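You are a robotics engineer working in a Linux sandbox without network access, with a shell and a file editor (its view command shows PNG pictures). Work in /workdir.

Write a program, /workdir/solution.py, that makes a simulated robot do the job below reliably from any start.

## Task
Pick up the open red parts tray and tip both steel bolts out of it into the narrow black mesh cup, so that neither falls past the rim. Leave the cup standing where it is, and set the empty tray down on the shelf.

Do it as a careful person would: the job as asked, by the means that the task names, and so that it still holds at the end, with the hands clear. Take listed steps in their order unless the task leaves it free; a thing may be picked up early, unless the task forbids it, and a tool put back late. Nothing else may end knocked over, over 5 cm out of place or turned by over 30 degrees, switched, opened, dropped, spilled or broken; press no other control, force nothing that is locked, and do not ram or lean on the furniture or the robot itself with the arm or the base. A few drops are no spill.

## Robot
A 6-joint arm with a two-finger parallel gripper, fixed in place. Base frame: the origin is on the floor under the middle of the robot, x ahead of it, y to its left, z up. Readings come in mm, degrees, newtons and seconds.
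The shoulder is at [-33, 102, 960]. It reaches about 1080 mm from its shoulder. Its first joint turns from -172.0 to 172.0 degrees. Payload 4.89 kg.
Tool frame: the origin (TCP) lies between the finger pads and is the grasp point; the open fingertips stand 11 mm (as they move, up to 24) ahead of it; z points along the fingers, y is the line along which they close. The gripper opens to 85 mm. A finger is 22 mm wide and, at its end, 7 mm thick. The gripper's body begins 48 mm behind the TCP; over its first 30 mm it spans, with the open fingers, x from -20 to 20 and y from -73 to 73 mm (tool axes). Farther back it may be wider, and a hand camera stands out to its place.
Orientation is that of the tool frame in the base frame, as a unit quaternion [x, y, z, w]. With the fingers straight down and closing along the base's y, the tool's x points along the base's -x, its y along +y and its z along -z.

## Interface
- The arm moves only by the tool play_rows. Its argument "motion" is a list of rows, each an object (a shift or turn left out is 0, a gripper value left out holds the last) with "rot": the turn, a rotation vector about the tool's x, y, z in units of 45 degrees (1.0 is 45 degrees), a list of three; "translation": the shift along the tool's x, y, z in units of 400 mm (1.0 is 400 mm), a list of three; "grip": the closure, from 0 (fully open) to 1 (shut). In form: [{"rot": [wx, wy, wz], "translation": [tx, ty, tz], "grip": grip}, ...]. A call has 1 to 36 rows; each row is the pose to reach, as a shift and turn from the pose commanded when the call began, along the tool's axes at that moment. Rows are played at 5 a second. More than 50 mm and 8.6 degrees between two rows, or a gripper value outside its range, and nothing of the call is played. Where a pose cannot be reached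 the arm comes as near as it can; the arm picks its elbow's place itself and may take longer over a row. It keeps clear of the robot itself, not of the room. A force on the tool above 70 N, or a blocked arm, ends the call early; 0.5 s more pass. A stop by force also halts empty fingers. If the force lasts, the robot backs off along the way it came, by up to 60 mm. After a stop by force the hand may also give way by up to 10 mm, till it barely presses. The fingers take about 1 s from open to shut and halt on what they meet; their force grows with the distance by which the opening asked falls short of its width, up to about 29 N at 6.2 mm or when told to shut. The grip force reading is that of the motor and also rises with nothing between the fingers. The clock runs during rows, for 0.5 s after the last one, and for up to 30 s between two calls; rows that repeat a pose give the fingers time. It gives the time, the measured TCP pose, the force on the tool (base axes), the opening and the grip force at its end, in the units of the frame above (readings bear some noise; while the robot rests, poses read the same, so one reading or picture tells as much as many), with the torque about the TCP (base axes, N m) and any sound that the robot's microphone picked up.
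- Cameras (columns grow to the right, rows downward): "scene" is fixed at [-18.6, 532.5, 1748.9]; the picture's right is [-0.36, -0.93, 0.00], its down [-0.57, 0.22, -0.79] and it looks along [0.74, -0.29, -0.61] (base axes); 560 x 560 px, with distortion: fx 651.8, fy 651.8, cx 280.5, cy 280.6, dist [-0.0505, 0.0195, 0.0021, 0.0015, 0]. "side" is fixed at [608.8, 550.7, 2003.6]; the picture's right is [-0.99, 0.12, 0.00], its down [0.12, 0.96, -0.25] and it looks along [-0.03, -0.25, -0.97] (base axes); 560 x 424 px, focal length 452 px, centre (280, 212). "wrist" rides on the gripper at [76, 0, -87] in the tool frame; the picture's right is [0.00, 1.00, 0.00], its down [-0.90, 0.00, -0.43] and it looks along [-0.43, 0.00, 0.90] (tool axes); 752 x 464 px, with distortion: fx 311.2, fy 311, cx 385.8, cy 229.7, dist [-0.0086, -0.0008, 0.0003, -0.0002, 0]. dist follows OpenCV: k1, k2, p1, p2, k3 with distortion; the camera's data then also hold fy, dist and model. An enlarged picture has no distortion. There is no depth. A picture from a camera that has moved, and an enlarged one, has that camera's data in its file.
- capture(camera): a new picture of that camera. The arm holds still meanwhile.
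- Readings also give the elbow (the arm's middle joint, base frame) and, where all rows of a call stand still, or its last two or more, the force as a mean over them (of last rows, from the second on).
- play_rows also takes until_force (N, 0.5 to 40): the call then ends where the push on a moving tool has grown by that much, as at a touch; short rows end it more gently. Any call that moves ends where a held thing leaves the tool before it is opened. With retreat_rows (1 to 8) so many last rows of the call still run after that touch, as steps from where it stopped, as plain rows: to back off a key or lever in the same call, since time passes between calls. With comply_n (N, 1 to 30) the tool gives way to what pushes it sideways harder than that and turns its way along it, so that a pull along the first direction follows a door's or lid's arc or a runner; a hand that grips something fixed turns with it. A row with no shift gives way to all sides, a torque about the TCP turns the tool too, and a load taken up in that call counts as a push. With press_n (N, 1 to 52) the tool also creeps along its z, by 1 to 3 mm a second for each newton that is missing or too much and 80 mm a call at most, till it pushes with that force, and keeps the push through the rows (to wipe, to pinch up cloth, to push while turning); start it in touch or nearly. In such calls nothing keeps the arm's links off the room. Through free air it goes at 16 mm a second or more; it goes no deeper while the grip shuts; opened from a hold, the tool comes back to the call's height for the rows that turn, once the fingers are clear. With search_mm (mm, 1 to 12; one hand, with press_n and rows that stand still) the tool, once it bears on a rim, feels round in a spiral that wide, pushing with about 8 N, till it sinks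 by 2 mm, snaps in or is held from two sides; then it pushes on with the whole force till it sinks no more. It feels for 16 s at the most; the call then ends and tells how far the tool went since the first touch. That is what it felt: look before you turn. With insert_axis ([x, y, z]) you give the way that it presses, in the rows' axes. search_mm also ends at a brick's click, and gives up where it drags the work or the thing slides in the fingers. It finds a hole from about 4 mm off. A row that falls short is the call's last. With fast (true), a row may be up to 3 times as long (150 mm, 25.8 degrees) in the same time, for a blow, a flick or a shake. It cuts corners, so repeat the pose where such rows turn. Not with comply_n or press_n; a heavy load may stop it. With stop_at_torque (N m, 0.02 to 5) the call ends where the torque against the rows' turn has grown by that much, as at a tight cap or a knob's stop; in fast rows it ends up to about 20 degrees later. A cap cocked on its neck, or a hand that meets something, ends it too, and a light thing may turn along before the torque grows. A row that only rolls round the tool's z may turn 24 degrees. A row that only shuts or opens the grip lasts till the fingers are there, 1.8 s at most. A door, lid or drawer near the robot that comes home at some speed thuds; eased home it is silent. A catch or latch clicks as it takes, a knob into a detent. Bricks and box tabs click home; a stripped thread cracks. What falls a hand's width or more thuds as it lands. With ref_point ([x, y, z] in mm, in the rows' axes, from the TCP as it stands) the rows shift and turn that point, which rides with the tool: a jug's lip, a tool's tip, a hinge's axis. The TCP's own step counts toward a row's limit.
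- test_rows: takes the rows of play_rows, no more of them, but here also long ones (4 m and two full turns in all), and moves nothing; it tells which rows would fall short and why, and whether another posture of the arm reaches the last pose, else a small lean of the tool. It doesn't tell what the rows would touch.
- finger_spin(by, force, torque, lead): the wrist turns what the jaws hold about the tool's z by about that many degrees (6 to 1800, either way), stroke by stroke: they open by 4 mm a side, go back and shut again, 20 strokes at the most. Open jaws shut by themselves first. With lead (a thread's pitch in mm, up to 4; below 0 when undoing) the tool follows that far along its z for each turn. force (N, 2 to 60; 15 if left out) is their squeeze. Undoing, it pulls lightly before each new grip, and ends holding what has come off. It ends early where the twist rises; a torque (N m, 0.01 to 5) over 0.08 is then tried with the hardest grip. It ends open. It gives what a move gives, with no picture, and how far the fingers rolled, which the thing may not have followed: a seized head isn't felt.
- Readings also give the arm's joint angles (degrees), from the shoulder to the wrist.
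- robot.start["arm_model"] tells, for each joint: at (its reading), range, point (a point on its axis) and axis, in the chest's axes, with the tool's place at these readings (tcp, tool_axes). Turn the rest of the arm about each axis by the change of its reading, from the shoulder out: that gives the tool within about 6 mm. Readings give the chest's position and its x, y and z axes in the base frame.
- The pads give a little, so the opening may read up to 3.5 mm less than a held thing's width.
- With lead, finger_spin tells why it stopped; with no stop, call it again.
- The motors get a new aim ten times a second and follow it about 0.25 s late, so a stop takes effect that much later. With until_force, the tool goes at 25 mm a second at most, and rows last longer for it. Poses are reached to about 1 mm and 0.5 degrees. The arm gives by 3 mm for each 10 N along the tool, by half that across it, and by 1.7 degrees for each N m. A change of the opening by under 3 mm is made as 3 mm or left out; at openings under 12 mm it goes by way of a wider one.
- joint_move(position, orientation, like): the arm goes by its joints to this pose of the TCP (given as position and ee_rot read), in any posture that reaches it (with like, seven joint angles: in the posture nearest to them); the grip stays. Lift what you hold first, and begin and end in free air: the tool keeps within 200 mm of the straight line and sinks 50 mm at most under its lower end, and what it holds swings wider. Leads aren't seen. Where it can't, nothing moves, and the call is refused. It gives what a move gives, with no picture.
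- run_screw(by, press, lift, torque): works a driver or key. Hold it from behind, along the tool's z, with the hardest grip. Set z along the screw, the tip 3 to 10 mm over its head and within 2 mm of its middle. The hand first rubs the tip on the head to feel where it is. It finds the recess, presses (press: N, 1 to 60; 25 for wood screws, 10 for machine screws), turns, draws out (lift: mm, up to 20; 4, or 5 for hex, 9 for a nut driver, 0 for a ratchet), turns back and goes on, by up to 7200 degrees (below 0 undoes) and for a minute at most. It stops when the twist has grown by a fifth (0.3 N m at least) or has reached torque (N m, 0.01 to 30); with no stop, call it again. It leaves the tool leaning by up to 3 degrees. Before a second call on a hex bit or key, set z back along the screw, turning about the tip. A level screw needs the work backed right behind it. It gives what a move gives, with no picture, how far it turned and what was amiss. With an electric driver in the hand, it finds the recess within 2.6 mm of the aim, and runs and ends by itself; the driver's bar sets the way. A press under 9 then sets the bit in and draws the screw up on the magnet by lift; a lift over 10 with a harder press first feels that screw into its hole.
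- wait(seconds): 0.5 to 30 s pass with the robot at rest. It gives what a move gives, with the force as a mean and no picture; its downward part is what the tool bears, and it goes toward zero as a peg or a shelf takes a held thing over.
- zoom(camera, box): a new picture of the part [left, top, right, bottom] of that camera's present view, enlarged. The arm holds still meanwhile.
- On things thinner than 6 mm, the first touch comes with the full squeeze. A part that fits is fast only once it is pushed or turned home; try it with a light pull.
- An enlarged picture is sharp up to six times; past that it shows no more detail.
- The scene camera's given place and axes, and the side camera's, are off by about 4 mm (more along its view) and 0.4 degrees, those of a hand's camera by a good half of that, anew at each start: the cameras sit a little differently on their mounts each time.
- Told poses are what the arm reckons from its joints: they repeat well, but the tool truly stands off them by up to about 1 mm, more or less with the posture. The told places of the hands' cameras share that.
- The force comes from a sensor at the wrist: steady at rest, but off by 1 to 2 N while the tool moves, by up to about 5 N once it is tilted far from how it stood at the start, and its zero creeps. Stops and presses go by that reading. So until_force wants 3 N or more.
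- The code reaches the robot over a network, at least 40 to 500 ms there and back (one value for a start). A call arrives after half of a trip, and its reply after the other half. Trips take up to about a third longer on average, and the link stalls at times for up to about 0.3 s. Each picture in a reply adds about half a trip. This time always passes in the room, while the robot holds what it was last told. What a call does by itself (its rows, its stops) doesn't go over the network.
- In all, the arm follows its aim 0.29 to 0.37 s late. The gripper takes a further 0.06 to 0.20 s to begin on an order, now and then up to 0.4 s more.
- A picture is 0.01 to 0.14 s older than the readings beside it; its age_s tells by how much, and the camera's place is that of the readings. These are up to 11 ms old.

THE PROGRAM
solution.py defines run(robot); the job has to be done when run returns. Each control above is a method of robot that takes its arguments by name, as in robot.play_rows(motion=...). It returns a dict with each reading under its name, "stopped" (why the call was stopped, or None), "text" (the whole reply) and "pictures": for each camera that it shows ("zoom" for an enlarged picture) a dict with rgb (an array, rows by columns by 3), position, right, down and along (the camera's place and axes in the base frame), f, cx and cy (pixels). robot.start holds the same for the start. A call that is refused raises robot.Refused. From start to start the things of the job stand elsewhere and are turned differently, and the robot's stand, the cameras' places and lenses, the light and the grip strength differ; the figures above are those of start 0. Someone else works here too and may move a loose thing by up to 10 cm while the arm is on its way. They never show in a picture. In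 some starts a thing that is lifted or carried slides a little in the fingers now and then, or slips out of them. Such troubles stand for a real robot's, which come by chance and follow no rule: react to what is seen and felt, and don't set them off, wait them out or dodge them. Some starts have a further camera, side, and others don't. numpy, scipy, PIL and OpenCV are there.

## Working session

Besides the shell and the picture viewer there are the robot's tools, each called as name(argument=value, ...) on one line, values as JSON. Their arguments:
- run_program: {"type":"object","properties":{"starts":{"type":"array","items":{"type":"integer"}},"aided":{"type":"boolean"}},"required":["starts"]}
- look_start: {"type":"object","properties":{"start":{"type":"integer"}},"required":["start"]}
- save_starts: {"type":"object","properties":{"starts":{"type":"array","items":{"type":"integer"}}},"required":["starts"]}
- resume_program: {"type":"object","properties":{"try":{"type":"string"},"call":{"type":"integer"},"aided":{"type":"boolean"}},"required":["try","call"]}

Start 0 reads:
t: 0.0
position: [216.2, 322.4, 1319.1]
ee_rot: [-0.001, 1.0, 0.0, 0.0]
force: [0.0, 0.0, 0.0]
torque: [0.0, 0.0, 0.0]
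width: 85.1
finger_force: 0.0
joint angles: [42.1, -15.1, 0.0, 75.9, 60.9, 89.9, 42.1]
elbow: [-27.1, -69.1, 1370.1]
chest position: [-0.0, 0.1, 960.0]
chest axes: [[1.0, 0.0004, 0.0], [-0.0004, 1.0, 0.0], [0.0, 0.0, 1.0]]
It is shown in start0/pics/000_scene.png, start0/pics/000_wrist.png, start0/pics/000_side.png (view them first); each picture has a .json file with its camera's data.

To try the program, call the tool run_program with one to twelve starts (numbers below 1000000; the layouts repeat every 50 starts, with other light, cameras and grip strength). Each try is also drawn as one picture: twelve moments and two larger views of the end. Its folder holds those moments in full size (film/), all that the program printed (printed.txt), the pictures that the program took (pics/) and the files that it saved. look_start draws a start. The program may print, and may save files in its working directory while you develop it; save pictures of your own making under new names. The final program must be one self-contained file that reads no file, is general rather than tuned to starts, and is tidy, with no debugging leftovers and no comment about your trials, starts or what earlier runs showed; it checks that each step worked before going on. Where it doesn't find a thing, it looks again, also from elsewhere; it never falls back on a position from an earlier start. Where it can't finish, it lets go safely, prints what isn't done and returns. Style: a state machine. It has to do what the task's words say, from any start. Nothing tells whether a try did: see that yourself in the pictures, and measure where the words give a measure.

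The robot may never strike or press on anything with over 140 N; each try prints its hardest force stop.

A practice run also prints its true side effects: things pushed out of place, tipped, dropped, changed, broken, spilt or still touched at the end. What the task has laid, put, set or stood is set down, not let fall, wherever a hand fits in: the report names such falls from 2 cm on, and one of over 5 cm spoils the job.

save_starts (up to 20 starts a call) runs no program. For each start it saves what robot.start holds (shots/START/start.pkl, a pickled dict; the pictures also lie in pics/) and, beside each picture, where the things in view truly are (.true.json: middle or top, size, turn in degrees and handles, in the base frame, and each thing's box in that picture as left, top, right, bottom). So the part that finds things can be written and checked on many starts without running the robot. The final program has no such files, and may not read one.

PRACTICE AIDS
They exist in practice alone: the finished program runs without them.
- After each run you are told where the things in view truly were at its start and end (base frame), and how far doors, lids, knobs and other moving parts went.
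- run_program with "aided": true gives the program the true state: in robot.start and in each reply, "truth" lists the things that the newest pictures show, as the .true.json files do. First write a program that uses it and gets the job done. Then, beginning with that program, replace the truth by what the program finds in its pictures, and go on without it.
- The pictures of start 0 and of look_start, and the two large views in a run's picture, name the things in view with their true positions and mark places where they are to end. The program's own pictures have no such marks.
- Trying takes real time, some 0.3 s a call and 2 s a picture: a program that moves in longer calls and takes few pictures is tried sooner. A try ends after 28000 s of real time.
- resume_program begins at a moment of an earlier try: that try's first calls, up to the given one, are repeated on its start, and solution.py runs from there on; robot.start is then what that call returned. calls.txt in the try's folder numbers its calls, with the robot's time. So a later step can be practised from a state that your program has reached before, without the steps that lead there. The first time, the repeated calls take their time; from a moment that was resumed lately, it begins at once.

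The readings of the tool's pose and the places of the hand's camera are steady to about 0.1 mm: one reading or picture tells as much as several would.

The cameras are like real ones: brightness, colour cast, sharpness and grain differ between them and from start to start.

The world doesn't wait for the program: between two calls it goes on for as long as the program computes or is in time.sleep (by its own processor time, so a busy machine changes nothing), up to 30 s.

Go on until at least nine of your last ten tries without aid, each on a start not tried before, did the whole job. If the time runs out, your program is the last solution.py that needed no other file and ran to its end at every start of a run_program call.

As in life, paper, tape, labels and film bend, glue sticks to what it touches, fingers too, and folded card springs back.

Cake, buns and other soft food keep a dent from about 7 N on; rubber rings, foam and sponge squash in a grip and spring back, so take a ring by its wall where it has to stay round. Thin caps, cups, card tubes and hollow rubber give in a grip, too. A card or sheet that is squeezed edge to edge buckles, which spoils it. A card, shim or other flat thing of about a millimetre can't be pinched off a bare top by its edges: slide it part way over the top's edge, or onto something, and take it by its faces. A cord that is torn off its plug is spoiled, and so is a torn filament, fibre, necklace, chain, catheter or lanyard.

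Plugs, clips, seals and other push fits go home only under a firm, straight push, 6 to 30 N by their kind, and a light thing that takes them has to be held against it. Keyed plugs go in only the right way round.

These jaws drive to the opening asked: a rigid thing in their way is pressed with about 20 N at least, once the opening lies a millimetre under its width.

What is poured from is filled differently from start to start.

```bash
cd /workdir; ls -laR . | head -50; cat start0/pics/*.json; nproc; python3 -c "import cv2, scipy, numpy; print(cv2.__version__, scipy.__version__, numpy.__version__)"
```

```text
.:
total 16
drwxr-xr-x  4 agent agent 4096 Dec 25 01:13 .
drwxr-xr-x 22 root  root  4096 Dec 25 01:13 ..
drwxr-xr-x  2 agent agent 4096 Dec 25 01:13 pics
drwxr-xr-x  3 agent agent 4096 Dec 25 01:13 start0

./pics:
total 8
drwxr-xr-x 2 agent agent 4096 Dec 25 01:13 .
drwxr-xr-x 4 agent agent 4096 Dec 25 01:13 ..

./start0:
total 12
drwxr-xr-x 3 agent agent 4096 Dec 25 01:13 .
drwxr-xr-x 4 agent agent 4096 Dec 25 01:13 ..
drwxr-xr-x 2 agent agent 4096 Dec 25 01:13 pics

./start0/pics:
total 1260
drwxr-xr-x 2 agent agent   4096 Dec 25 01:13 .
drwxr-xr-x 3 agent agent   4096 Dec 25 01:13 ..
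-rw-r--r-- 1 agent agent    275 Jan  1  1970 000_scene.json
-rw-r--r-- 1 agent agent 377601 Jan  1  1970 000_scene.png
-rw-r--r-- 1 agent agent    195 Jan  1  1970 000_side.json
-rw-r--r-- 1 agent agent 399751 Jan  1  1970 000_side.png
-rw-r--r-- 1 agent agent    271 Jan  1  1970 000_wrist.json
-rw-r--r-- 1 agent agent 483757 Jan  1  1970 000_wrist.png
{"position": [-18.6, 532.5, 1748.9], "right": [-0.3615, -0.9324, 0.0], "down": [-0.5733, 0.2222, -0.7887], "along": [0.7353, -0.2851, -0.6148], "f": 651.8, "cx": 280.5, "cy": 280.6, "fy": 651.8, "dist": [-0.0505, 0.0195, 0.0021, 0.0015, 0], "model": "radial", "age_s": 0.044}{"position": [608.8, 550.7, 2003.6], "right": [-0.9927, 0.1209, 0.0], "down": [0.117, 0.9608, -0.2515], "along": [-0.0304, -0.2497, -0.9679], "f": 452.5, "cx": 280.0, "cy": 212.0, "age_s": 0.035}{"position": [139.0, 322.4, 1406.5], "right": [-0.0019, 1.0, 0.0005], "down": [0.903, 0.0014, 0.4297], "along": [0.4297, 0.0012, -0.903], "f": 311.2, "cx": 385.8, "cy": 229.7, "fy": 311.0, "dist": [-0.0086, -0.0008, 0.0003, -0.0002, 0], "model": "radial", "age_s": 0.031}2
4.12.0 1.16.1 2.3.5
```

View /workdir/start0/pics/000_scene.png

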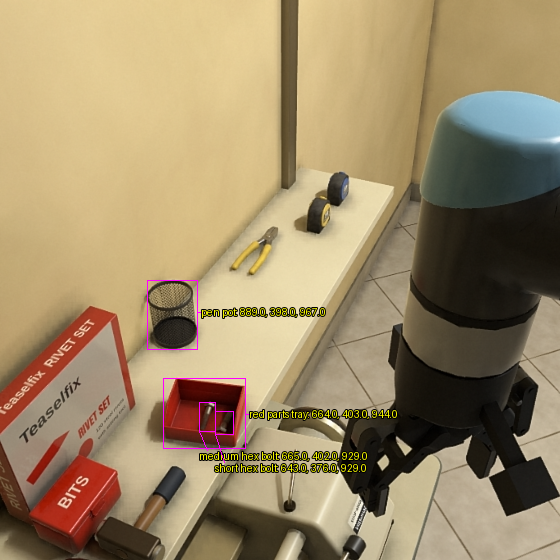

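View /workdir/start0/pics/000_wrist.png

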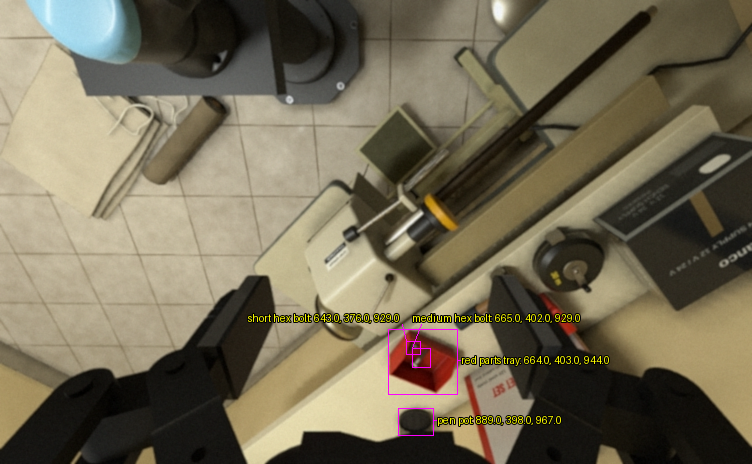

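View /workdir/start0/pics/000_side.png

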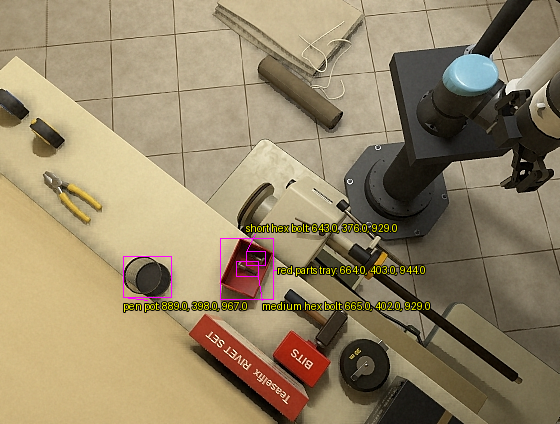

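save_starts(starts=[0,1,2,3,4,5,6,7,8,9,10,11,12,13,14,15,16,17,18,19])

```text
shots/0: start.pkl, pics/000_scene.true.json, pics/000_wrist.true.json, pics/000_side.true.json
shots/1: start.pkl, pics/000_scene.true.json, pics/000_wrist.true.json, pics/000_side.true.json
shots/2: start.pkl, pics/000_scene.true.json, pics/000_wrist.true.json, pics/000_side.true.json
shots/3: start.pkl, pics/000_scene.true.json, pics/000_wrist.true.json, pics/000_side.true.json
shots/4: start.pkl, pics/000_scene.true.json, pics/000_wrist.true.json, pics/000_side.true.json
shots/5: start.pkl, pics/000_scene.true.json, pics/000_wrist.true.json, pics/000_side.true.json
shots/6: start.pkl, pics/000_scene.true.json, pics/000_wrist.true.json, pics/000_side.true.json
shots/7: start.pkl, pics/000_scene.true.json, pics/000_wrist.true.json, pics/000_side.true.json
shots/8: start.pkl, pics/000_scene.true.json, pics/000_wrist.true.json, pics/000_side.true.json
shots/9: start.pkl, pics/000_scene.true.json, pics/000_wrist.true.json, pics/000_side.true.json
shots/10: start.pkl, pics/000_scene.true.json, pics/000_wrist.true.json, pics/000_side.true.json
shots/11: start.pkl, pics/000_scene.true.json, pics/000_wrist.true.json, pics/000_side.true.json
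shots/12: start.pkl, pics/000_scene.true.json, pics/000_wrist.true.json, pics/000_side.true.json
shots/13: start.pkl, pics/000_scene.true.json, pics/000_wrist.true.json, pics/000_side.true.json
shots/14: start.pkl, pics/000_scene.true.json, pics/000_wrist.true.json, pics/000_side.true.json
shots/15: start.pkl, pics/000_scene.true.json, pics/000_wrist.true.json, pics/000_side.true.json
shots/16: start.pkl, pics/000_scene.true.json, pics/000_wrist.true.json, pics/000_side.true.json
shots/17: start.pkl, pics/000_scene.true.json, pics/000_wrist.true.json, pics/000_side.true.json
shots/18: start.pkl, pics/000_scene.true.json, pics/000_wrist.true.json, pics/000_side.true.json
shots/19: start.pkl, pics/000_scene.true.json, pics/000_wrist.true.json, pics/000_side.true.json
```

```bash
cd /workdir; ls -R shots/0 shots/1; cat shots/0/pics/000_scene.true.json; echo; python3 -c "
import pickle
s=pickle.load(open('shots/0/start.pkl','rb'))
for k,v in s.items():
    if k=='pictures':
        for c,p in v.items(): print(c,{a:(b if a!='rgb' else b.shape) for a,b in p.items()})
    else: print(k,':',v)
"
```

```text
shots/0:
pics
start.pkl

shots/0/pics:
000_scene.json
000_scene.png
000_scene.true.json
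000_side.json
000_side.png
000_side.true.json
000_wrist.json
000_wrist.png
000_wrist.true.json

shots/1:
pics
start.pkl

shots/1/pics:
000_scene.json
000_scene.png
000_scene.true.json
000_side.json
000_side.png
000_side.true.json
000_wrist.json
000_wrist.png
000_wrist.true.json
{"time_s": 0.0, "things": [{"name": "red parts tray", "centre": [664.0, 403.0, 944.0], "size": [115.0, 85.0, 52.0], "yaw": -120.0, "tilt": 0, "foot_top_z": [918.0, 970.0], "box": [163, 378, 245, 448]}, {"name": "pen pot", "centre": [889.0, 398.0, 967.0], "size": [80.0, 80.0, 98.0], "yaw": -33.0, "tilt": 0, "foot_top_z": [918.0, 1016.0], "box": [147, 280, 197, 349]}, {"name": "medium hex bolt", "centre": [665.0, 402.0, 929.0], "size": [19.0, 19.0, 51.0], "yaw": -123.0, "tilt": 96, "foot_top_z": [918.0, 941.0], "box": [199, 402, 215, 431]}, {"name": "short hex bolt", "centre": [643.0, 376.0, 929.0], "size": [19.0, 19.0, 47.0], "yaw": 54.0, "tilt": 96, "foot_top_z": [918.0, 941.0], "box": [215, 411, 233, 434]}]}
stopped : None
text : t: 0.0
position: [216.2, 322.4, 1319.1]
ee_rot: [-0.001, 1.0, 0.0, 0.0]
force: [0.0, 0.0, 0.0]
torque: [0.0, 0.0, 0.0]
width: 85.1
finger_force: 0.0
joint angles: [42.1, -15.1, 0.0, 75.9, 60.9, 89.9, 42.1]
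elbow: [-27.1, -69.1, 1370.1]
chest position: [-0.0, 0.1, 960.0]
chest axes: [[1.0, 0.0004, 0.0], [-0.0004, 1.0, 0.0], [0.0, 0.0, 1.0]]
t : 0.0
position : [216.2, 322.4, 1319.1]
ee_rot : [-0.001, 1.0, 0.0, 0.0]
force : [0.0, 0.0, 0.0]
torque : [0.0, 0.0, 0.0]
width : 85.1
finger_force : 0.0
joint angles : [42.1, -15.1, 0.0, 75.9, 60.9, 89.9, 42.1]
elbow : [-27.1, -69.1, 1370.1]
chest position : [-0.0, 0.1, 960.0]
chest axes : [[1.0, 0.0004, 0.0], [-0.0004, 1.0, 0.0], [0.0, 0.0, 1.0]]
scene {'position': array([ -18.6,  532.5, 1748.9]), 'right': array([-0.3615, -0.9324,  0.    ]), 'down': array([-0.5733,  0.2222, -0.7887]), 'along': array([ 0.7353, -0.2851, -0.6148]), 'f': 651.8, 'cx': 280.5, 'cy': 280.6, 'fy': 651.8, 'dist': array([-0.0505,  0.0195,  0.0021,  0.0015,  0.    ]), 'model': 'radial', 'age_s': 0.044, 'rgb': (560, 560, 3)}
wrist {'position': array([ 139. ,  322.4, 1406.5]), 'right': array([-1.9e-03,  1.0e+00,  5.0e-04]), 'down': array([0.903 , 0.0014, 0.4297]), 'along': array([ 0.4297,  0.0012, -0.903 ]), 'f': 311.2, 'cx': 385.8, 'cy': 229.7, 'fy': 311.0, 'dist': array([-0.0086, -0.0008,  0.0003, -0.0002,  0.    ]), 'model': 'radial', 'age_s': 0.031, 'rgb': (464, 752, 3)}
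side {'position': array([ 608.8,  550.7, 2003.6]), 'right': array([-0.9927,  0.1209,  0.    ]), 'down': array([ 0.117 ,  0.9608, -0.2515]), 'along': array([-0.0304, -0.2497, -0.9679]), 'f': 452.5, 'cx': 280.0, 'cy': 212.0, 'age_s': 0.035, 'rgb': (424, 560, 3)}
arm_model : {'at': [42.15, -15.06, 0.0, 75.94, 60.88, 89.95, 42.1], 'range': [[-170.0, 170.0], [-95.0, 112.0], [0.0, 0.0], [2.0, 164.0], [-66.0, 273.0], [-170.0, 170.0], [-175.0, 175.0]], 'point': [[60.0, 0.0, 0.0], [-32.6, 102.3, 0.0], [-32.6, 102.3, 0.0], [-26.6, -68.9, 410.4], [227.3, 160.9, 601.2], [142.1, 255.0, 601.2], [216.2, 322.2, 501.2]], 'axis': [[0.0, 0.0, 1.0], [-0.6711, 0.7414, 0.0], [0.0, 0.0, 0.0], [-0.6711, 0.7414, 0.0], [0.6711, -0.7414, 0.0], [-0.7414, -0.6711, 0.0], [-0.0006, 0.0007, -1.0]], 'slides': [False, False, False, False, False, False, False], 'tcp': [216.1, 322.3, 359.1], 'tool_axes': [[-1.0, -0.0009, 0.0006], [-0.0009, 1.0, 0.0007], [-0.0006, 0.0007, -1.0]]}
```

```bash
cd /workdir; cat > /tmp/summ.py <<'E'
import pickle, json, numpy as np, sys, os
from PIL import Image, ImageDraw
ids=sorted(int(d) for d in os.listdir('shots'))
for i in ids:
    s=pickle.load(open(f'shots/{i}/start.pkl','rb'))
    th={}
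    for c in s['pictures']:
        for t in json.load(open(f'shots/{i}/pics/000_{c}.true.json'))['things']: th[t['name']]=t
    print(i,list(s['pictures']),s['position'],s['ee_rot'],s['joint angles'],s['chest position'], s['pictures']['scene']['position'], s['pictures']['scene']['along'])
    for n,t in th.items(): print('    ',n,t['centre'],t['size'],t['yaw'],t['tilt'],t['foot_top_z'])
E
python3 /tmp/summ.py
cat > /tmp/mont.py <<'E'
import pickle, sys, numpy as np, cv2
cam=sys.argv[1]; out=sys.argv[2]; ids=[int(a) for a in sys.argv[4:]]; nc=int(sys.argv[3])
ims=[]
for i in ids:
    s=pickle.load(open(f'shots/{i}/start.pkl','rb'))
    im=s['pictures'][cam]['rgb'][...,::-1].copy()
    cv2.putText(im,str(i),(5,25),0,0.9,(255,0,255),2); ims.append(im)
while len(ims)%nc: ims.append(ims[0]*0)
cv2.imwrite(out,np.vstack([np.hstack(ims[k:k+nc]) for k in range(0,len(ims),nc)]))
E
python3 /tmp/mont.py scene /tmp/m1.png 3 1 2 3 4 5 6 7 8 9;python3 /tmp/mont.py scene /tmp/m2.png 3 10 11 12 13 14 15 16 17 18
```

```text
0 ['scene', 'wrist', 'side'] [216.2, 322.4, 1319.1] [-0.001, 1.0, 0.0, 0.0] [42.1, -15.1, 0.0, 75.9, 60.9, 89.9, 42.1] [-0.0, 0.1, 960.0] [ -18.6  532.5 1748.9] [ 0.7353 -0.2851 -0.6148]
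     red parts tray [664.0, 403.0, 944.0] [115.0, 85.0, 52.0] -120.0 0 [918.0, 970.0]
     pen pot [889.0, 398.0, 967.0] [80.0, 80.0, 98.0] -33.0 0 [918.0, 1016.0]
     medium hex bolt [665.0, 402.0, 929.0] [19.0, 19.0, 51.0] -123.0 96 [918.0, 941.0]
     short hex bolt [643.0, 376.0, 929.0] [19.0, 19.0, 47.0] 54.0 96 [918.0, 941.0]
1 ['scene', 'wrist', 'side'] [474.1, -8.3, 1277.2] [0.0, 1.0, -0.001, 0.001] [-20.0, -10.1, 0.0, 79.0, 69.0, 90.0, -20.0] [-0.1, -0.2, 959.9] [1083.9 -499.7 1929.3] [-0.4304  0.5873 -0.6854]
     red parts tray [714.0, 323.0, 944.0] [115.0, 85.0, 52.0] 51.0 0 [918.0, 970.0]
     pen pot [771.0, 204.0, 967.0] [80.0, 80.0, 98.0] 6.0 0 [918.0, 1016.0]
     medium hex bolt [713.0, 324.0, 929.0] [19.0, 19.0, 51.0] 48.0 96 [918.0, 941.0]
     short hex bolt [739.0, 345.0, 929.0] [19.0, 19.0, 47.0] -135.0 96 [918.0, 941.0]
2 ['scene', 'wrist', 'side'] [373.1, -106.4, 1353.9] [0.0, 1.0, 0.0, 0.0] [-42.7, -16.0, 0.0, 70.5, 54.6, 90.0, -42.7] [-0.1, -0.0, 960.0] [ 636.5 -349.8 1833.5] [-0.0934  0.6416 -0.7614]
     red parts tray [628.0, 369.0, 944.0] [115.0, 85.0, 52.0] 7.0 0 [918.0, 970.0]
     pen pot [827.0, 183.0, 967.0] [80.0, 80.0, 98.0] 137.0 0 [918.0, 1016.0]
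     medium hex bolt [628.0, 371.0, 929.0] [19.0, 19.0, 51.0] 4.0 96 [918.0, 941.0]
     short hex bolt [661.0, 368.0, 929.0] [19.0, 19.0, 47.0] -180.0 96 [918.0, 941.0]
3 ['scene', 'wrist', 'side'] [455.9, 131.2, 1276.5] [0.0, 1.0, 0.0, 0.0] [-0.5, -9.7, 0.0, 78.8, 69.1, 90.0, -0.4] [0.0, 0.1, 960.0] [ 161.3  475.5 1740.7] [ 0.6265 -0.3064 -0.7167]
     red parts tray [679.0, 444.0, 944.0] [115.0, 85.0, 52.0] 161.0 0 [918.0, 970.0]
     pen pot [737.0, 294.0, 967.0] [80.0, 80.0, 98.0] 110.0 0 [918.0, 1016.0]
     medium hex bolt [678.0, 443.0, 929.0] [19.0, 19.0, 51.0] 158.0 96 [918.0, 941.0]
     short hex bolt [649.0, 460.0, 929.0] [19.0, 19.0, 47.0] -25.0 96 [918.0, 941.0]
4 ['scene', 'wrist', 'side'] [427.9, -85.5, 1277.9] [-0.001, 1.0, -0.002, 0.001] [-33.8, -15.0, 0.0, 82.7, 67.8, 90.1, -33.9] [0.0, -0.1, 959.9] [ -88.7  410.4 2125.3] [ 0.6221 -0.2511 -0.7415]
     red parts tray [660.0, 402.0, 944.0] [115.0, 85.0, 52.0] -86.0 0 [918.0, 970.0]
     pen pot [968.0, 154.0, 967.0] [80.0, 80.0, 98.0] 48.0 0 [918.0, 1016.0]
     medium hex bolt [662.0, 402.0, 929.0] [19.0, 19.0, 51.0] -89.0 96 [918.0, 941.0]
     short hex bolt [657.0, 368.0, 929.0] [19.0, 19.0, 47.0] 87.0 96 [918.0, 941.0]
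5 ['scene', 'wrist', 'side'] [261.7, 286.3, 1335.2] [-0.001, 1.0, 0.0, 0.0] [32.3, -14.9, 0.0, 73.1, 58.2, 90.0, 32.2] [-0.0, 0.2, 960.1] [ 763.9  -71.  1759.3] [-0.3683  0.5211 -0.77  ]
     red parts tray [565.0, 491.0, 944.0] [115.0, 85.0, 52.0] -136.0 0 [918.0, 970.0]
     pen pot [660.0, 342.0, 967.0] [80.0, 80.0, 98.0] -167.0 0 [918.0, 1016.0]
     medium hex bolt [566.0, 490.0, 929.0] [19.0, 19.0, 51.0] -139.0 96 [918.0, 941.0]
     short hex bolt [538.0, 472.0, 929.0] [19.0, 19.0, 47.0] 37.0 96 [918.0, 941.0]
6 ['scene', 'wrist', 'side'] [315.4, 226.0, 1304.9] [0.0, 1.0, 0.0, 0.0] [18.4, -18.2, 0.0, 80.3, 62.2, 90.0, 18.4] [-0.1, 0.0, 960.0] [ 144.5  562.5 1756.8] [ 0.6035 -0.4341 -0.6688]
     red parts tray [660.0, 412.0, 944.0] [115.0, 85.0, 52.0] 178.0 0 [918.0, 970.0]
     pen pot [969.0, 294.0, 967.0] [80.0, 80.0, 98.0] -85.0 0 [918.0, 1016.0]
     medium hex bolt [660.0, 411.0, 929.0] [19.0, 19.0, 51.0] 175.0 96 [918.0, 941.0]
     short hex bolt [627.0, 418.0, 929.0] [19.0, 19.0, 47.0] -8.0 96 [918.0, 941.0]
7 ['scene', 'wrist', 'side'] [280.7, 268.0, 1363.9] [-0.001, 1.0, 0.0, 0.0] [27.8, -13.0, 0.0, 66.7, 53.7, 90.0, 27.8] [-0.0, -0.0, 960.0] [-263.8  693.9 1855.1] [ 0.7548 -0.3766 -0.5371]
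     red parts tray [700.0, 417.0, 944.0] [115.0, 85.0, 52.0] -134.0 0 [918.0, 970.0]
     pen pot [834.0, 321.0, 967.0] [80.0, 80.0, 98.0] -147.0 0 [918.0, 1016.0]
     medium hex bolt [701.0, 416.0, 929.0] [19.0, 19.0, 51.0] -137.0 96 [918.0, 941.0]
     short hex bolt [673.0, 397.0, 929.0] [19.0, 19.0, 47.0] 39.0 96 [918.0, 941.0]
8 ['scene', 'wrist', 'side'] [322.7, 216.2, 1346.4] [0.0, 1.0, 0.0, 0.0] [16.2, -15.4, 0.0, 71.5, 56.1, 90.0, 16.2] [-0.1, 0.1, 959.9] [ 785.  -315.7 1773.2] [-0.1661  0.7032 -0.6914]
     red parts tray [778.0, 434.0, 944.0] [115.0, 85.0, 52.0] -37.0 0 [918.0, 970.0]
     pen pot [938.0, 304.0, 967.0] [80.0, 80.0, 98.0] -176.0 0 [918.0, 1016.0]
     medium hex bolt [779.0, 436.0, 929.0] [19.0, 19.0, 51.0] -40.0 96 [918.0, 941.0]
     short hex bolt [801.0, 410.0, 929.0] [19.0, 19.0, 47.0] 137.0 96 [918.0, 941.0]
9 ['scene', 'wrist', 'side'] [387.7, 10.6, 1352.4] [0.0, 1.0, 0.0, 0.0] [-22.3, -16.4, 0.0, 71.1, 54.7, 90.0, -22.3] [-0.1, 0.2, 959.8] [ 315.8  717.1 1618.6] [ 0.4368 -0.6921 -0.5746]
     red parts tray [665.0, 362.0, 944.0] [115.0, 85.0, 52.0] -113.0 0 [918.0, 970.0]
     pen pot [853.0, 133.0, 967.0] [80.0, 80.0, 98.0] 55.0 0 [918.0, 1016.0]
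     medium hex bolt [667.0, 361.0, 929.0] [19.0, 19.0, 51.0] -116.0 96 [918.0, 941.0]
     short hex bolt [647.0, 333.0, 929.0] [19.0, 19.0, 47.0] 60.0 96 [918.0, 941.0]
10 ['scene', 'wrist', 'side'] [314.6, 226.7, 1328.9] [-0.001, 1.0, 0.0, 0.0] [18.5, -16.6, 0.0, 75.3, 58.7, 90.0, 18.4] [-0.0, 0.0, 960.0] [ 850.6 -545.1 1936. ] [-0.2398  0.6906 -0.6824]
     red parts tray [626.0, 427.0, 944.0] [115.0, 85.0, 52.0] -173.0 0 [918.0, 970.0]
     pen pot [790.0, 242.0, 967.0] [80.0, 80.0, 98.0] -15.0 0 [918.0, 1016.0]
     medium hex bolt [626.0, 425.0, 929.0] [19.0, 19.0, 51.0] -176.0 96 [918.0, 941.0]
     short hex bolt [592.0, 428.0, 929.0] [19.0, 19.0, 47.0] 0.0 96 [918.0, 941.0]
11 ['scene', 'wrist', 'side'] [432.8, -54.4, 1314.8] [0.0, 1.0, 0.001, 0.0] [-29.2, -12.9, 0.0, 75.1, 62.2, 90.0, -29.2] [0.1, 0.1, 960.0] [  92.6  441.2 1777.3] [ 0.6366 -0.3687 -0.6773]
     red parts tray [695.0, 404.0, 944.0] [115.0, 85.0, 52.0] -99.0 0 [918.0, 970.0]
     pen pot [905.0, 289.0, 967.0] [80.0, 80.0, 98.0] 152.0 0 [918.0, 1016.0]
     medium hex bolt [696.0, 404.0, 929.0] [19.0, 19.0, 51.0] -102.0 96 [918.0, 941.0]
     short hex bolt [685.0, 372.0, 929.0] [19.0, 19.0, 47.0] 75.0 96 [918.0, 941.0]
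12 ['scene', 'wrist', 'side'] [386.5, 34.2, 1321.5] [0.0, 1.0, 0.0, 0.0] [-18.1, -18.8, 0.0, 77.9, 59.1, 90.0, -18.1] [-0.1, -0.1, 960.0] [ 970.9 -321.4 1653.9] [-0.4489  0.7343 -0.5092]
     red parts tray [738.0, 447.0, 944.0] [115.0, 85.0, 52.0] 151.0 0 [918.0, 970.0]
     pen pot [879.0, 478.0, 967.0] [80.0, 80.0, 98.0] -161.0 0 [918.0, 1016.0]
     medium hex bolt [737.0, 446.0, 929.0] [19.0, 19.0, 51.0] 148.0 96 [918.0, 941.0]
     short hex bolt [712.0, 468.0, 929.0] [19.0, 19.0, 47.0] -36.0 96 [918.0, 941.0]
13 ['scene', 'wrist', 'side'] [336.4, 193.8, 1324.3] [0.0, 1.0, 0.0, 0.001] [11.7, -17.4, 0.0, 76.6, 59.2, 90.0, 11.7] [-0.1, -0.1, 960.1] [1048.9 -129.3 1658. ] [-0.5836  0.5037 -0.637 ]
     red parts tray [666.0, 445.0, 944.0] [115.0, 85.0, 52.0] 73.0 0 [918.0, 970.0]
     pen pot [750.0, 301.0, 967.0] [80.0, 80.0, 98.0] 94.0 0 [918.0, 1016.0]
     medium hex bolt [665.0, 446.0, 929.0] [19.0, 19.0, 51.0] 70.0 96 [918.0, 941.0]
     short hex bolt [681.0, 476.0, 929.0] [19.0, 19.0, 47.0] -114.0 96 [918.0, 941.0]
14 ['scene', 'wrist', 'side'] [386.4, 33.8, 1326.9] [0.0, 1.0, 0.0, 0.0] [-18.2, -18.4, 0.0, 76.7, 58.3, 90.0, -18.2] [0.1, -0.1, 960.0] [1136.4  -38.4 1711.1] [-0.6331  0.2679 -0.7262]
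     red parts tray [652.0, 407.0, 944.0] [115.0, 85.0, 52.0] 105.0 0 [918.0, 970.0]
     pen pot [831.0, 239.0, 967.0] [80.0, 80.0, 98.0] 117.0 0 [918.0, 1016.0]
     medium hex bolt [651.0, 407.0, 929.0] [19.0, 19.0, 51.0] 102.0 96 [918.0, 941.0]
     short hex bolt [649.0, 440.0, 929.0] [19.0, 19.0, 47.0] -82.0 96 [918.0, 941.0]
15 ['scene', 'wrist', 'side'] [429.4, 96.9, 1277.2] [-0.001, 1.0, 0.0, 0.0] [-5.9, -14.4, 0.0, 82.3, 67.9, 90.0, -5.9] [0.1, 0.1, 959.7] [ 893.4 -125.9 1793.5] [-0.3433  0.5061 -0.7912]
     red parts tray [659.0, 400.0, 944.0] [115.0, 85.0, 52.0] -13.0 0 [918.0, 970.0]
     pen pot [828.0, 352.0, 967.0] [80.0, 80.0, 98.0] 173.0 0 [918.0, 1016.0]
     medium hex bolt [659.0, 402.0, 929.0] [19.0, 19.0, 51.0] -16.0 96 [918.0, 941.0]
     short hex bolt [690.0, 388.0, 929.0] [19.0, 19.0, 47.0] 161.0 96 [918.0, 941.0]
16 ['scene', 'wrist', 'side'] [298.2, 248.2, 1317.3] [0.001, 1.0, 0.001, 0.0] [23.1, -17.1, 0.0, 77.6, 60.6, 89.9, 23.2] [0.1, 0.0, 959.9] [1047.7   21.  1857. ] [-0.4589  0.3537 -0.8151]
     red parts tray [840.0, 481.0, 944.0] [115.0, 85.0, 52.0] 42.0 0 [918.0, 970.0]
     pen pot [889.0, 326.0, 967.0] [80.0, 80.0, 98.0] -127.0 0 [918.0, 1016.0]
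     medium hex bolt [839.0, 482.0, 929.0] [19.0, 19.0, 51.0] 39.0 96 [918.0, 941.0]
     short hex bolt [868.0, 500.0, 929.0] [19.0, 19.0, 47.0] -144.0 96 [918.0, 941.0]
17 ['scene', 'wrist', 'side'] [186.6, 340.2, 1277.0] [0.0, 1.0, 0.0, 0.0] [47.9, -16.9, 0.0, 84.1, 67.1, 90.0, 47.9] [-0.0, -0.2, 960.0] [ 953.4  113.8 1844.5] [-0.4761  0.2572 -0.8409]
     red parts tray [629.0, 367.0, 944.0] [115.0, 85.0, 52.0] -65.0 0 [918.0, 970.0]
     pen pot [791.0, 305.0, 967.0] [80.0, 80.0, 98.0] 113.0 0 [918.0, 1016.0]
     medium hex bolt [630.0, 368.0, 929.0] [19.0, 19.0, 51.0] -68.0 96 [918.0, 941.0]
     short hex bolt [638.0, 335.0, 929.0] [19.0, 19.0, 47.0] 108.0 96 [918.0, 941.0]
18 ['scene', 'wrist', 'side'] [123.3, 367.9, 1277.2] [0.0, 1.0, 0.0, 0.0] [59.2, -15.6, 0.0, 83.1, 67.6, 90.0, 59.2] [0.2, 0.0, 959.9] [ 926.6 -292.4 1634.6] [-0.4098  0.7013 -0.5833]
     red parts tray [580.0, 409.0, 944.0] [115.0, 85.0, 52.0] 5.0 0 [918.0, 970.0]
     pen pot [829.0, 269.0, 967.0] [80.0, 80.0, 98.0] 153.0 0 [918.0, 1016.0]
     medium hex bolt [580.0, 410.0, 929.0] [19.0, 19.0, 51.0] 2.0 96 [918.0, 941.0]
     short hex bolt [613.0, 406.0, 929.0] [19.0, 19.0, 47.0] 178.0 96 [918.0, 941.0]
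19 ['scene', 'wrist', 'side'] [464.3, -96.8, 1277.0] [0.0, 1.0, 0.0, 0.0] [-32.3, -9.8, 0.0, 78.9, 69.0, 90.0, -32.3] [0.0, -0.1, 960.1] [ 552.4 -528.7 1617. ] [ 0.1662  0.8788 -0.4473]
     red parts tray [691.0, 468.0, 944.0] [115.0, 85.0, 52.0] -42.0 0 [918.0, 970.0]
     pen pot [907.0, 243.0, 967.0] [80.0, 80.0, 98.0] 42.0 0 [918.0, 1016.0]
     medium hex bolt [692.0, 469.0, 929.0] [19.0, 19.0, 51.0] -45.0 96 [918.0, 941.0]
     short hex bolt [712.0, 442.0, 929.0] [19.0, 19.0, 47.0] 132.0 96 [918.0, 941.0]
```

View /tmp/m1.png

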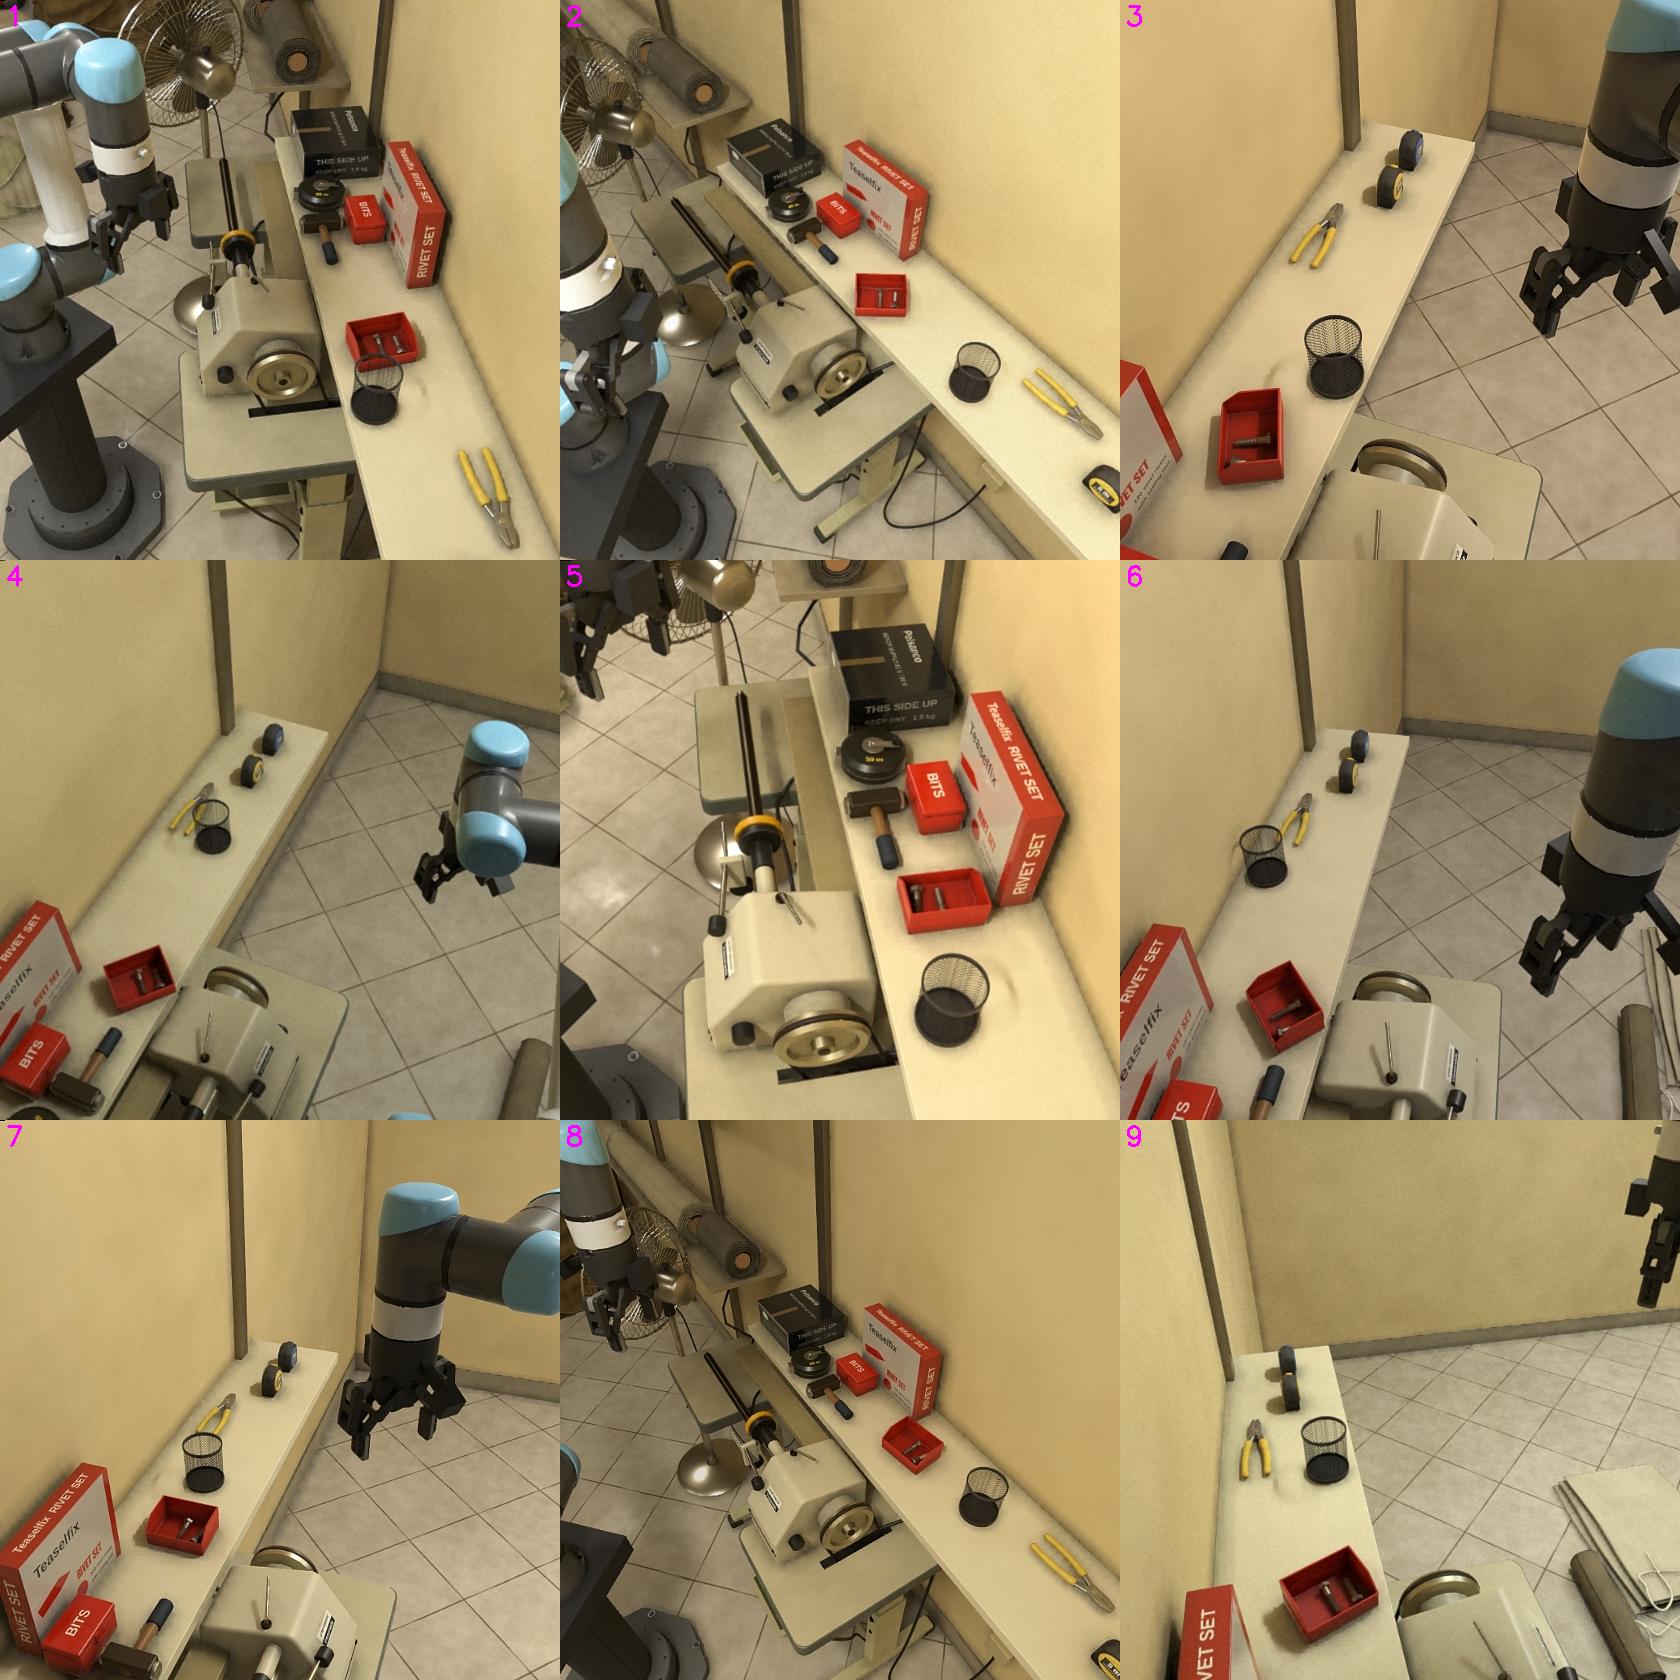

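View /tmp/m2.png

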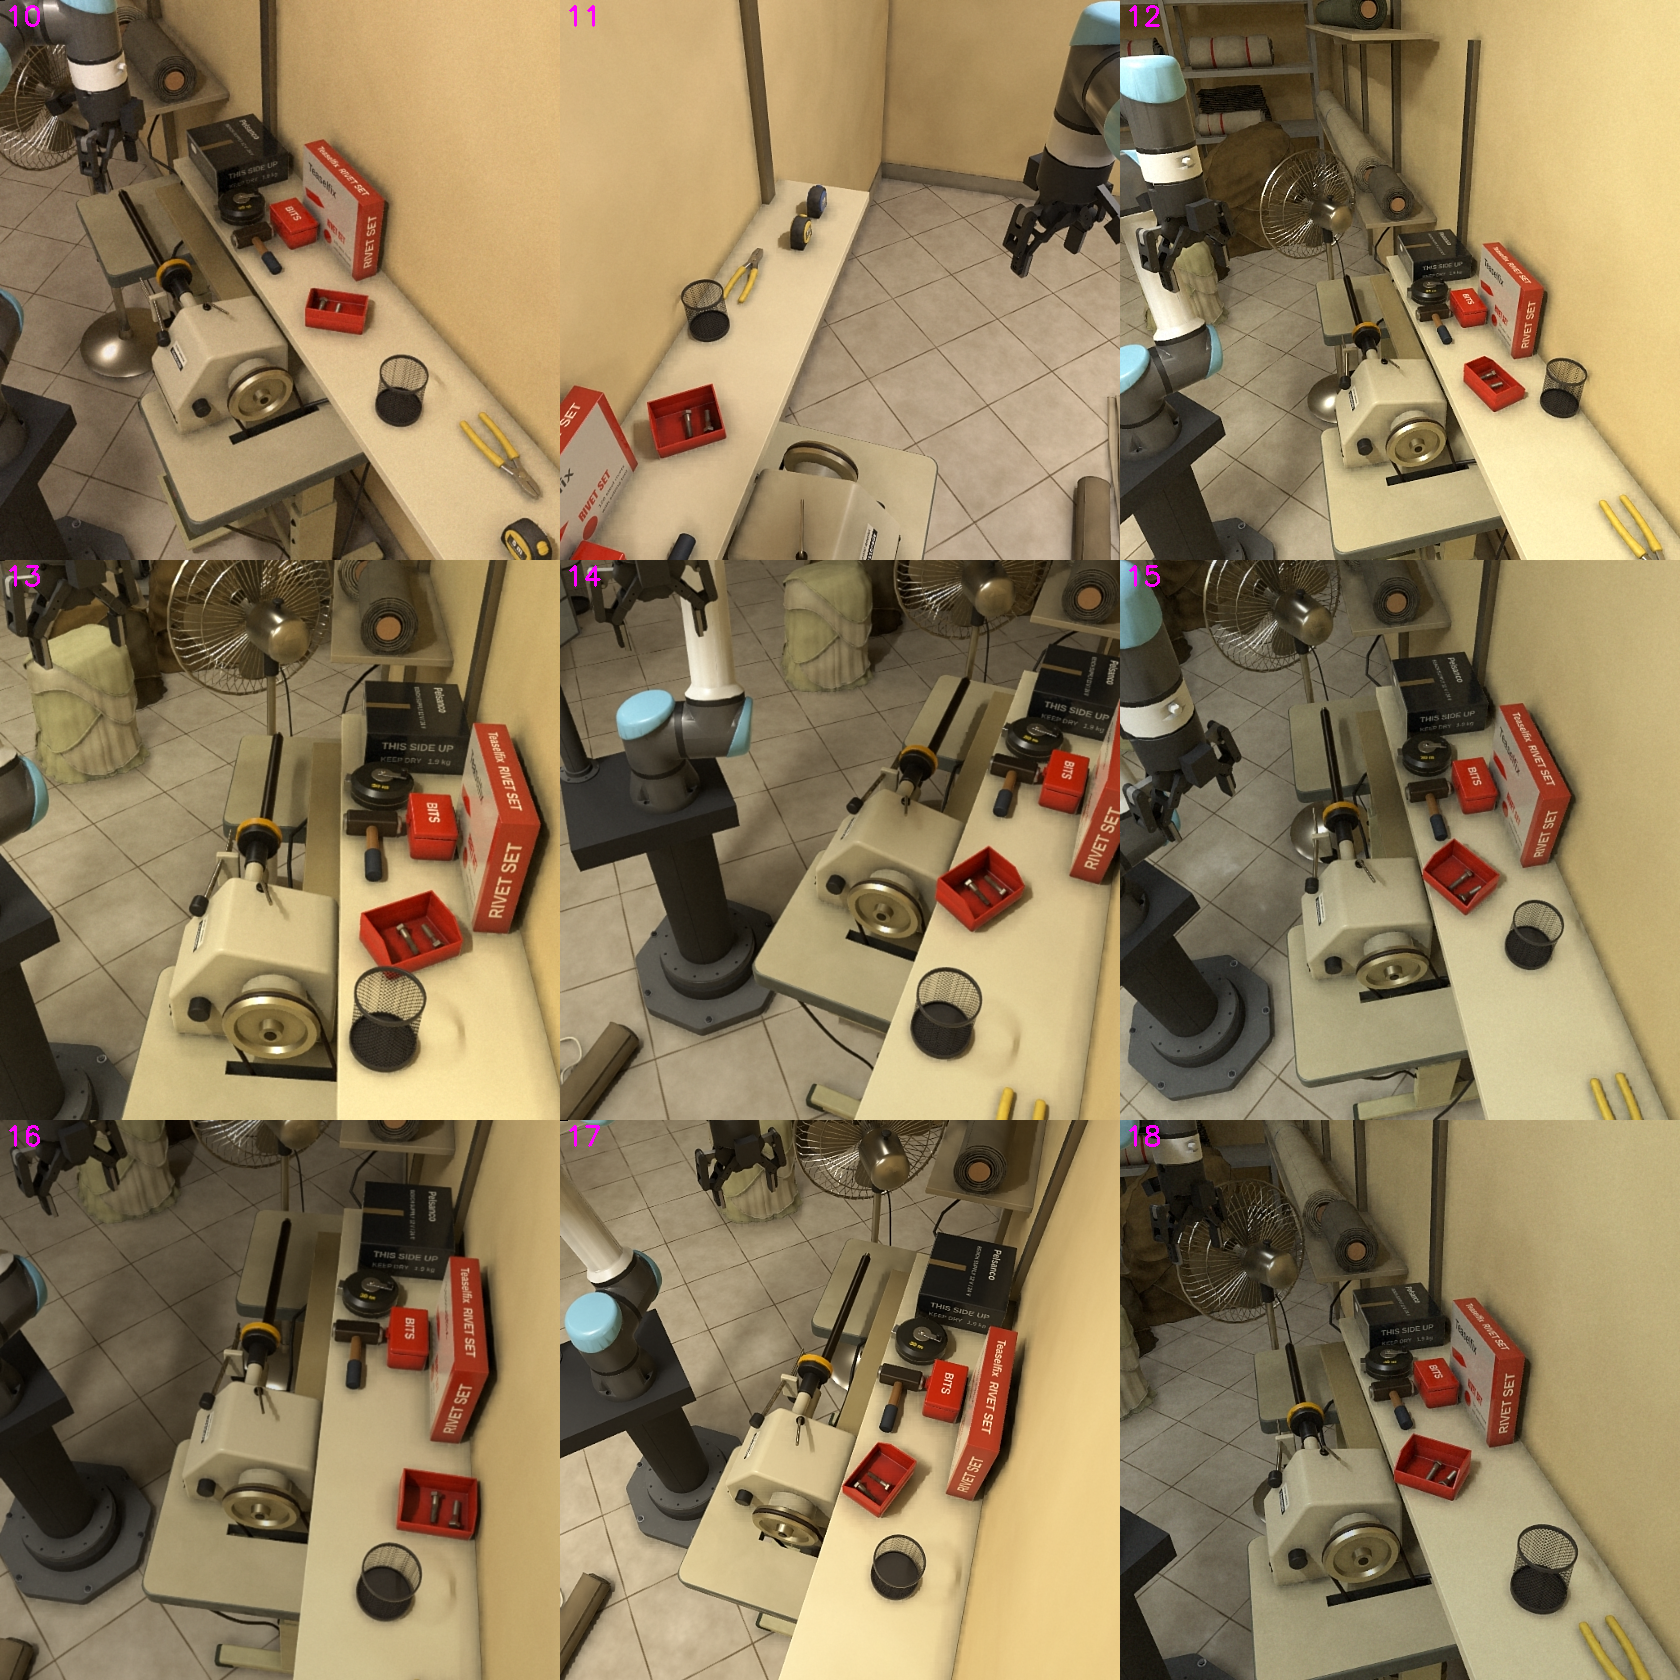

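```bash
cd /workdir; cat > solution.py <<'E'
import numpy as np
from scipy.spatial.transform import Rotation as Rot
def proj(p,X):
    d=np.asarray(X,float)-p['position']; z=d@p['along']
    return np.array([p['cx']+p['f']*(d@p['right'])/z,p['cy']+p['f']*(d@p['down'])/z])
def run(robot):
    T={t['name']:t for t in robot.start['truth']}
    print(robot.start['truth'])
    tray=np.array(T['red parts tray']['centre']); cup=np.array(T['pen pot']['centre'])
    for cam in ('scene','side'):
        for X in (tray,cup):
            u=proj(robot.start['pictures'][cam],X)
            r=robot.zoom(camera=cam,box=[int(u[0]-50),int(u[1]-50),int(u[0]+50),int(u[1]+50)])
            print({k:(v if k!='rgb' else v.shape) for k,v in r['pictures']['zoom'].items()})
    print(r['text'])
    r=robot.joint_move(position=[tray[0]-20,tray[1]-20,1200],orientation=[0,1,0,0])
    print(r['text'])
    r=robot.capture(camera='wrist')
    r=robot.joint_move(position=[tray[0]-10,tray[1],1060],orientation=[0,1,0,0])
    print(r['text'])
    r=robot.capture(camera='wrist')
    p=r['pictures']['wrist']; u=proj(p,tray)
    r=robot.zoom(camera='wrist',box=[int(u[0]-130),int(u[1]-130),int(u[0]+130),int(u[1]+130)])
    print({k:(v if k!='rgb' else v.shape) for k,v in r['pictures']['zoom'].items()})
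    r=robot.play_rows(motion=[{'translation':[0,0,-0.1]}])
    print(r['text'], list(r['pictures']), list(r))
    print(robot.test_rows(motion=[{'translation':[-2,0,-0.1]}]))
    r=robot.joint_move(position=[cup[0]-30,cup[1]-20,1120],orientation=[0,1,0,0])
    print(r['text'])
    r=robot.capture(camera='wrist')
    p=r['pictures']['wrist']; u=proj(p,cup)
    r=robot.zoom(camera='wrist',box=[int(u[0]-130),int(u[1]-130),int(u[0]+130),int(u[1]+130)])
E
```

```text
(no output)
```

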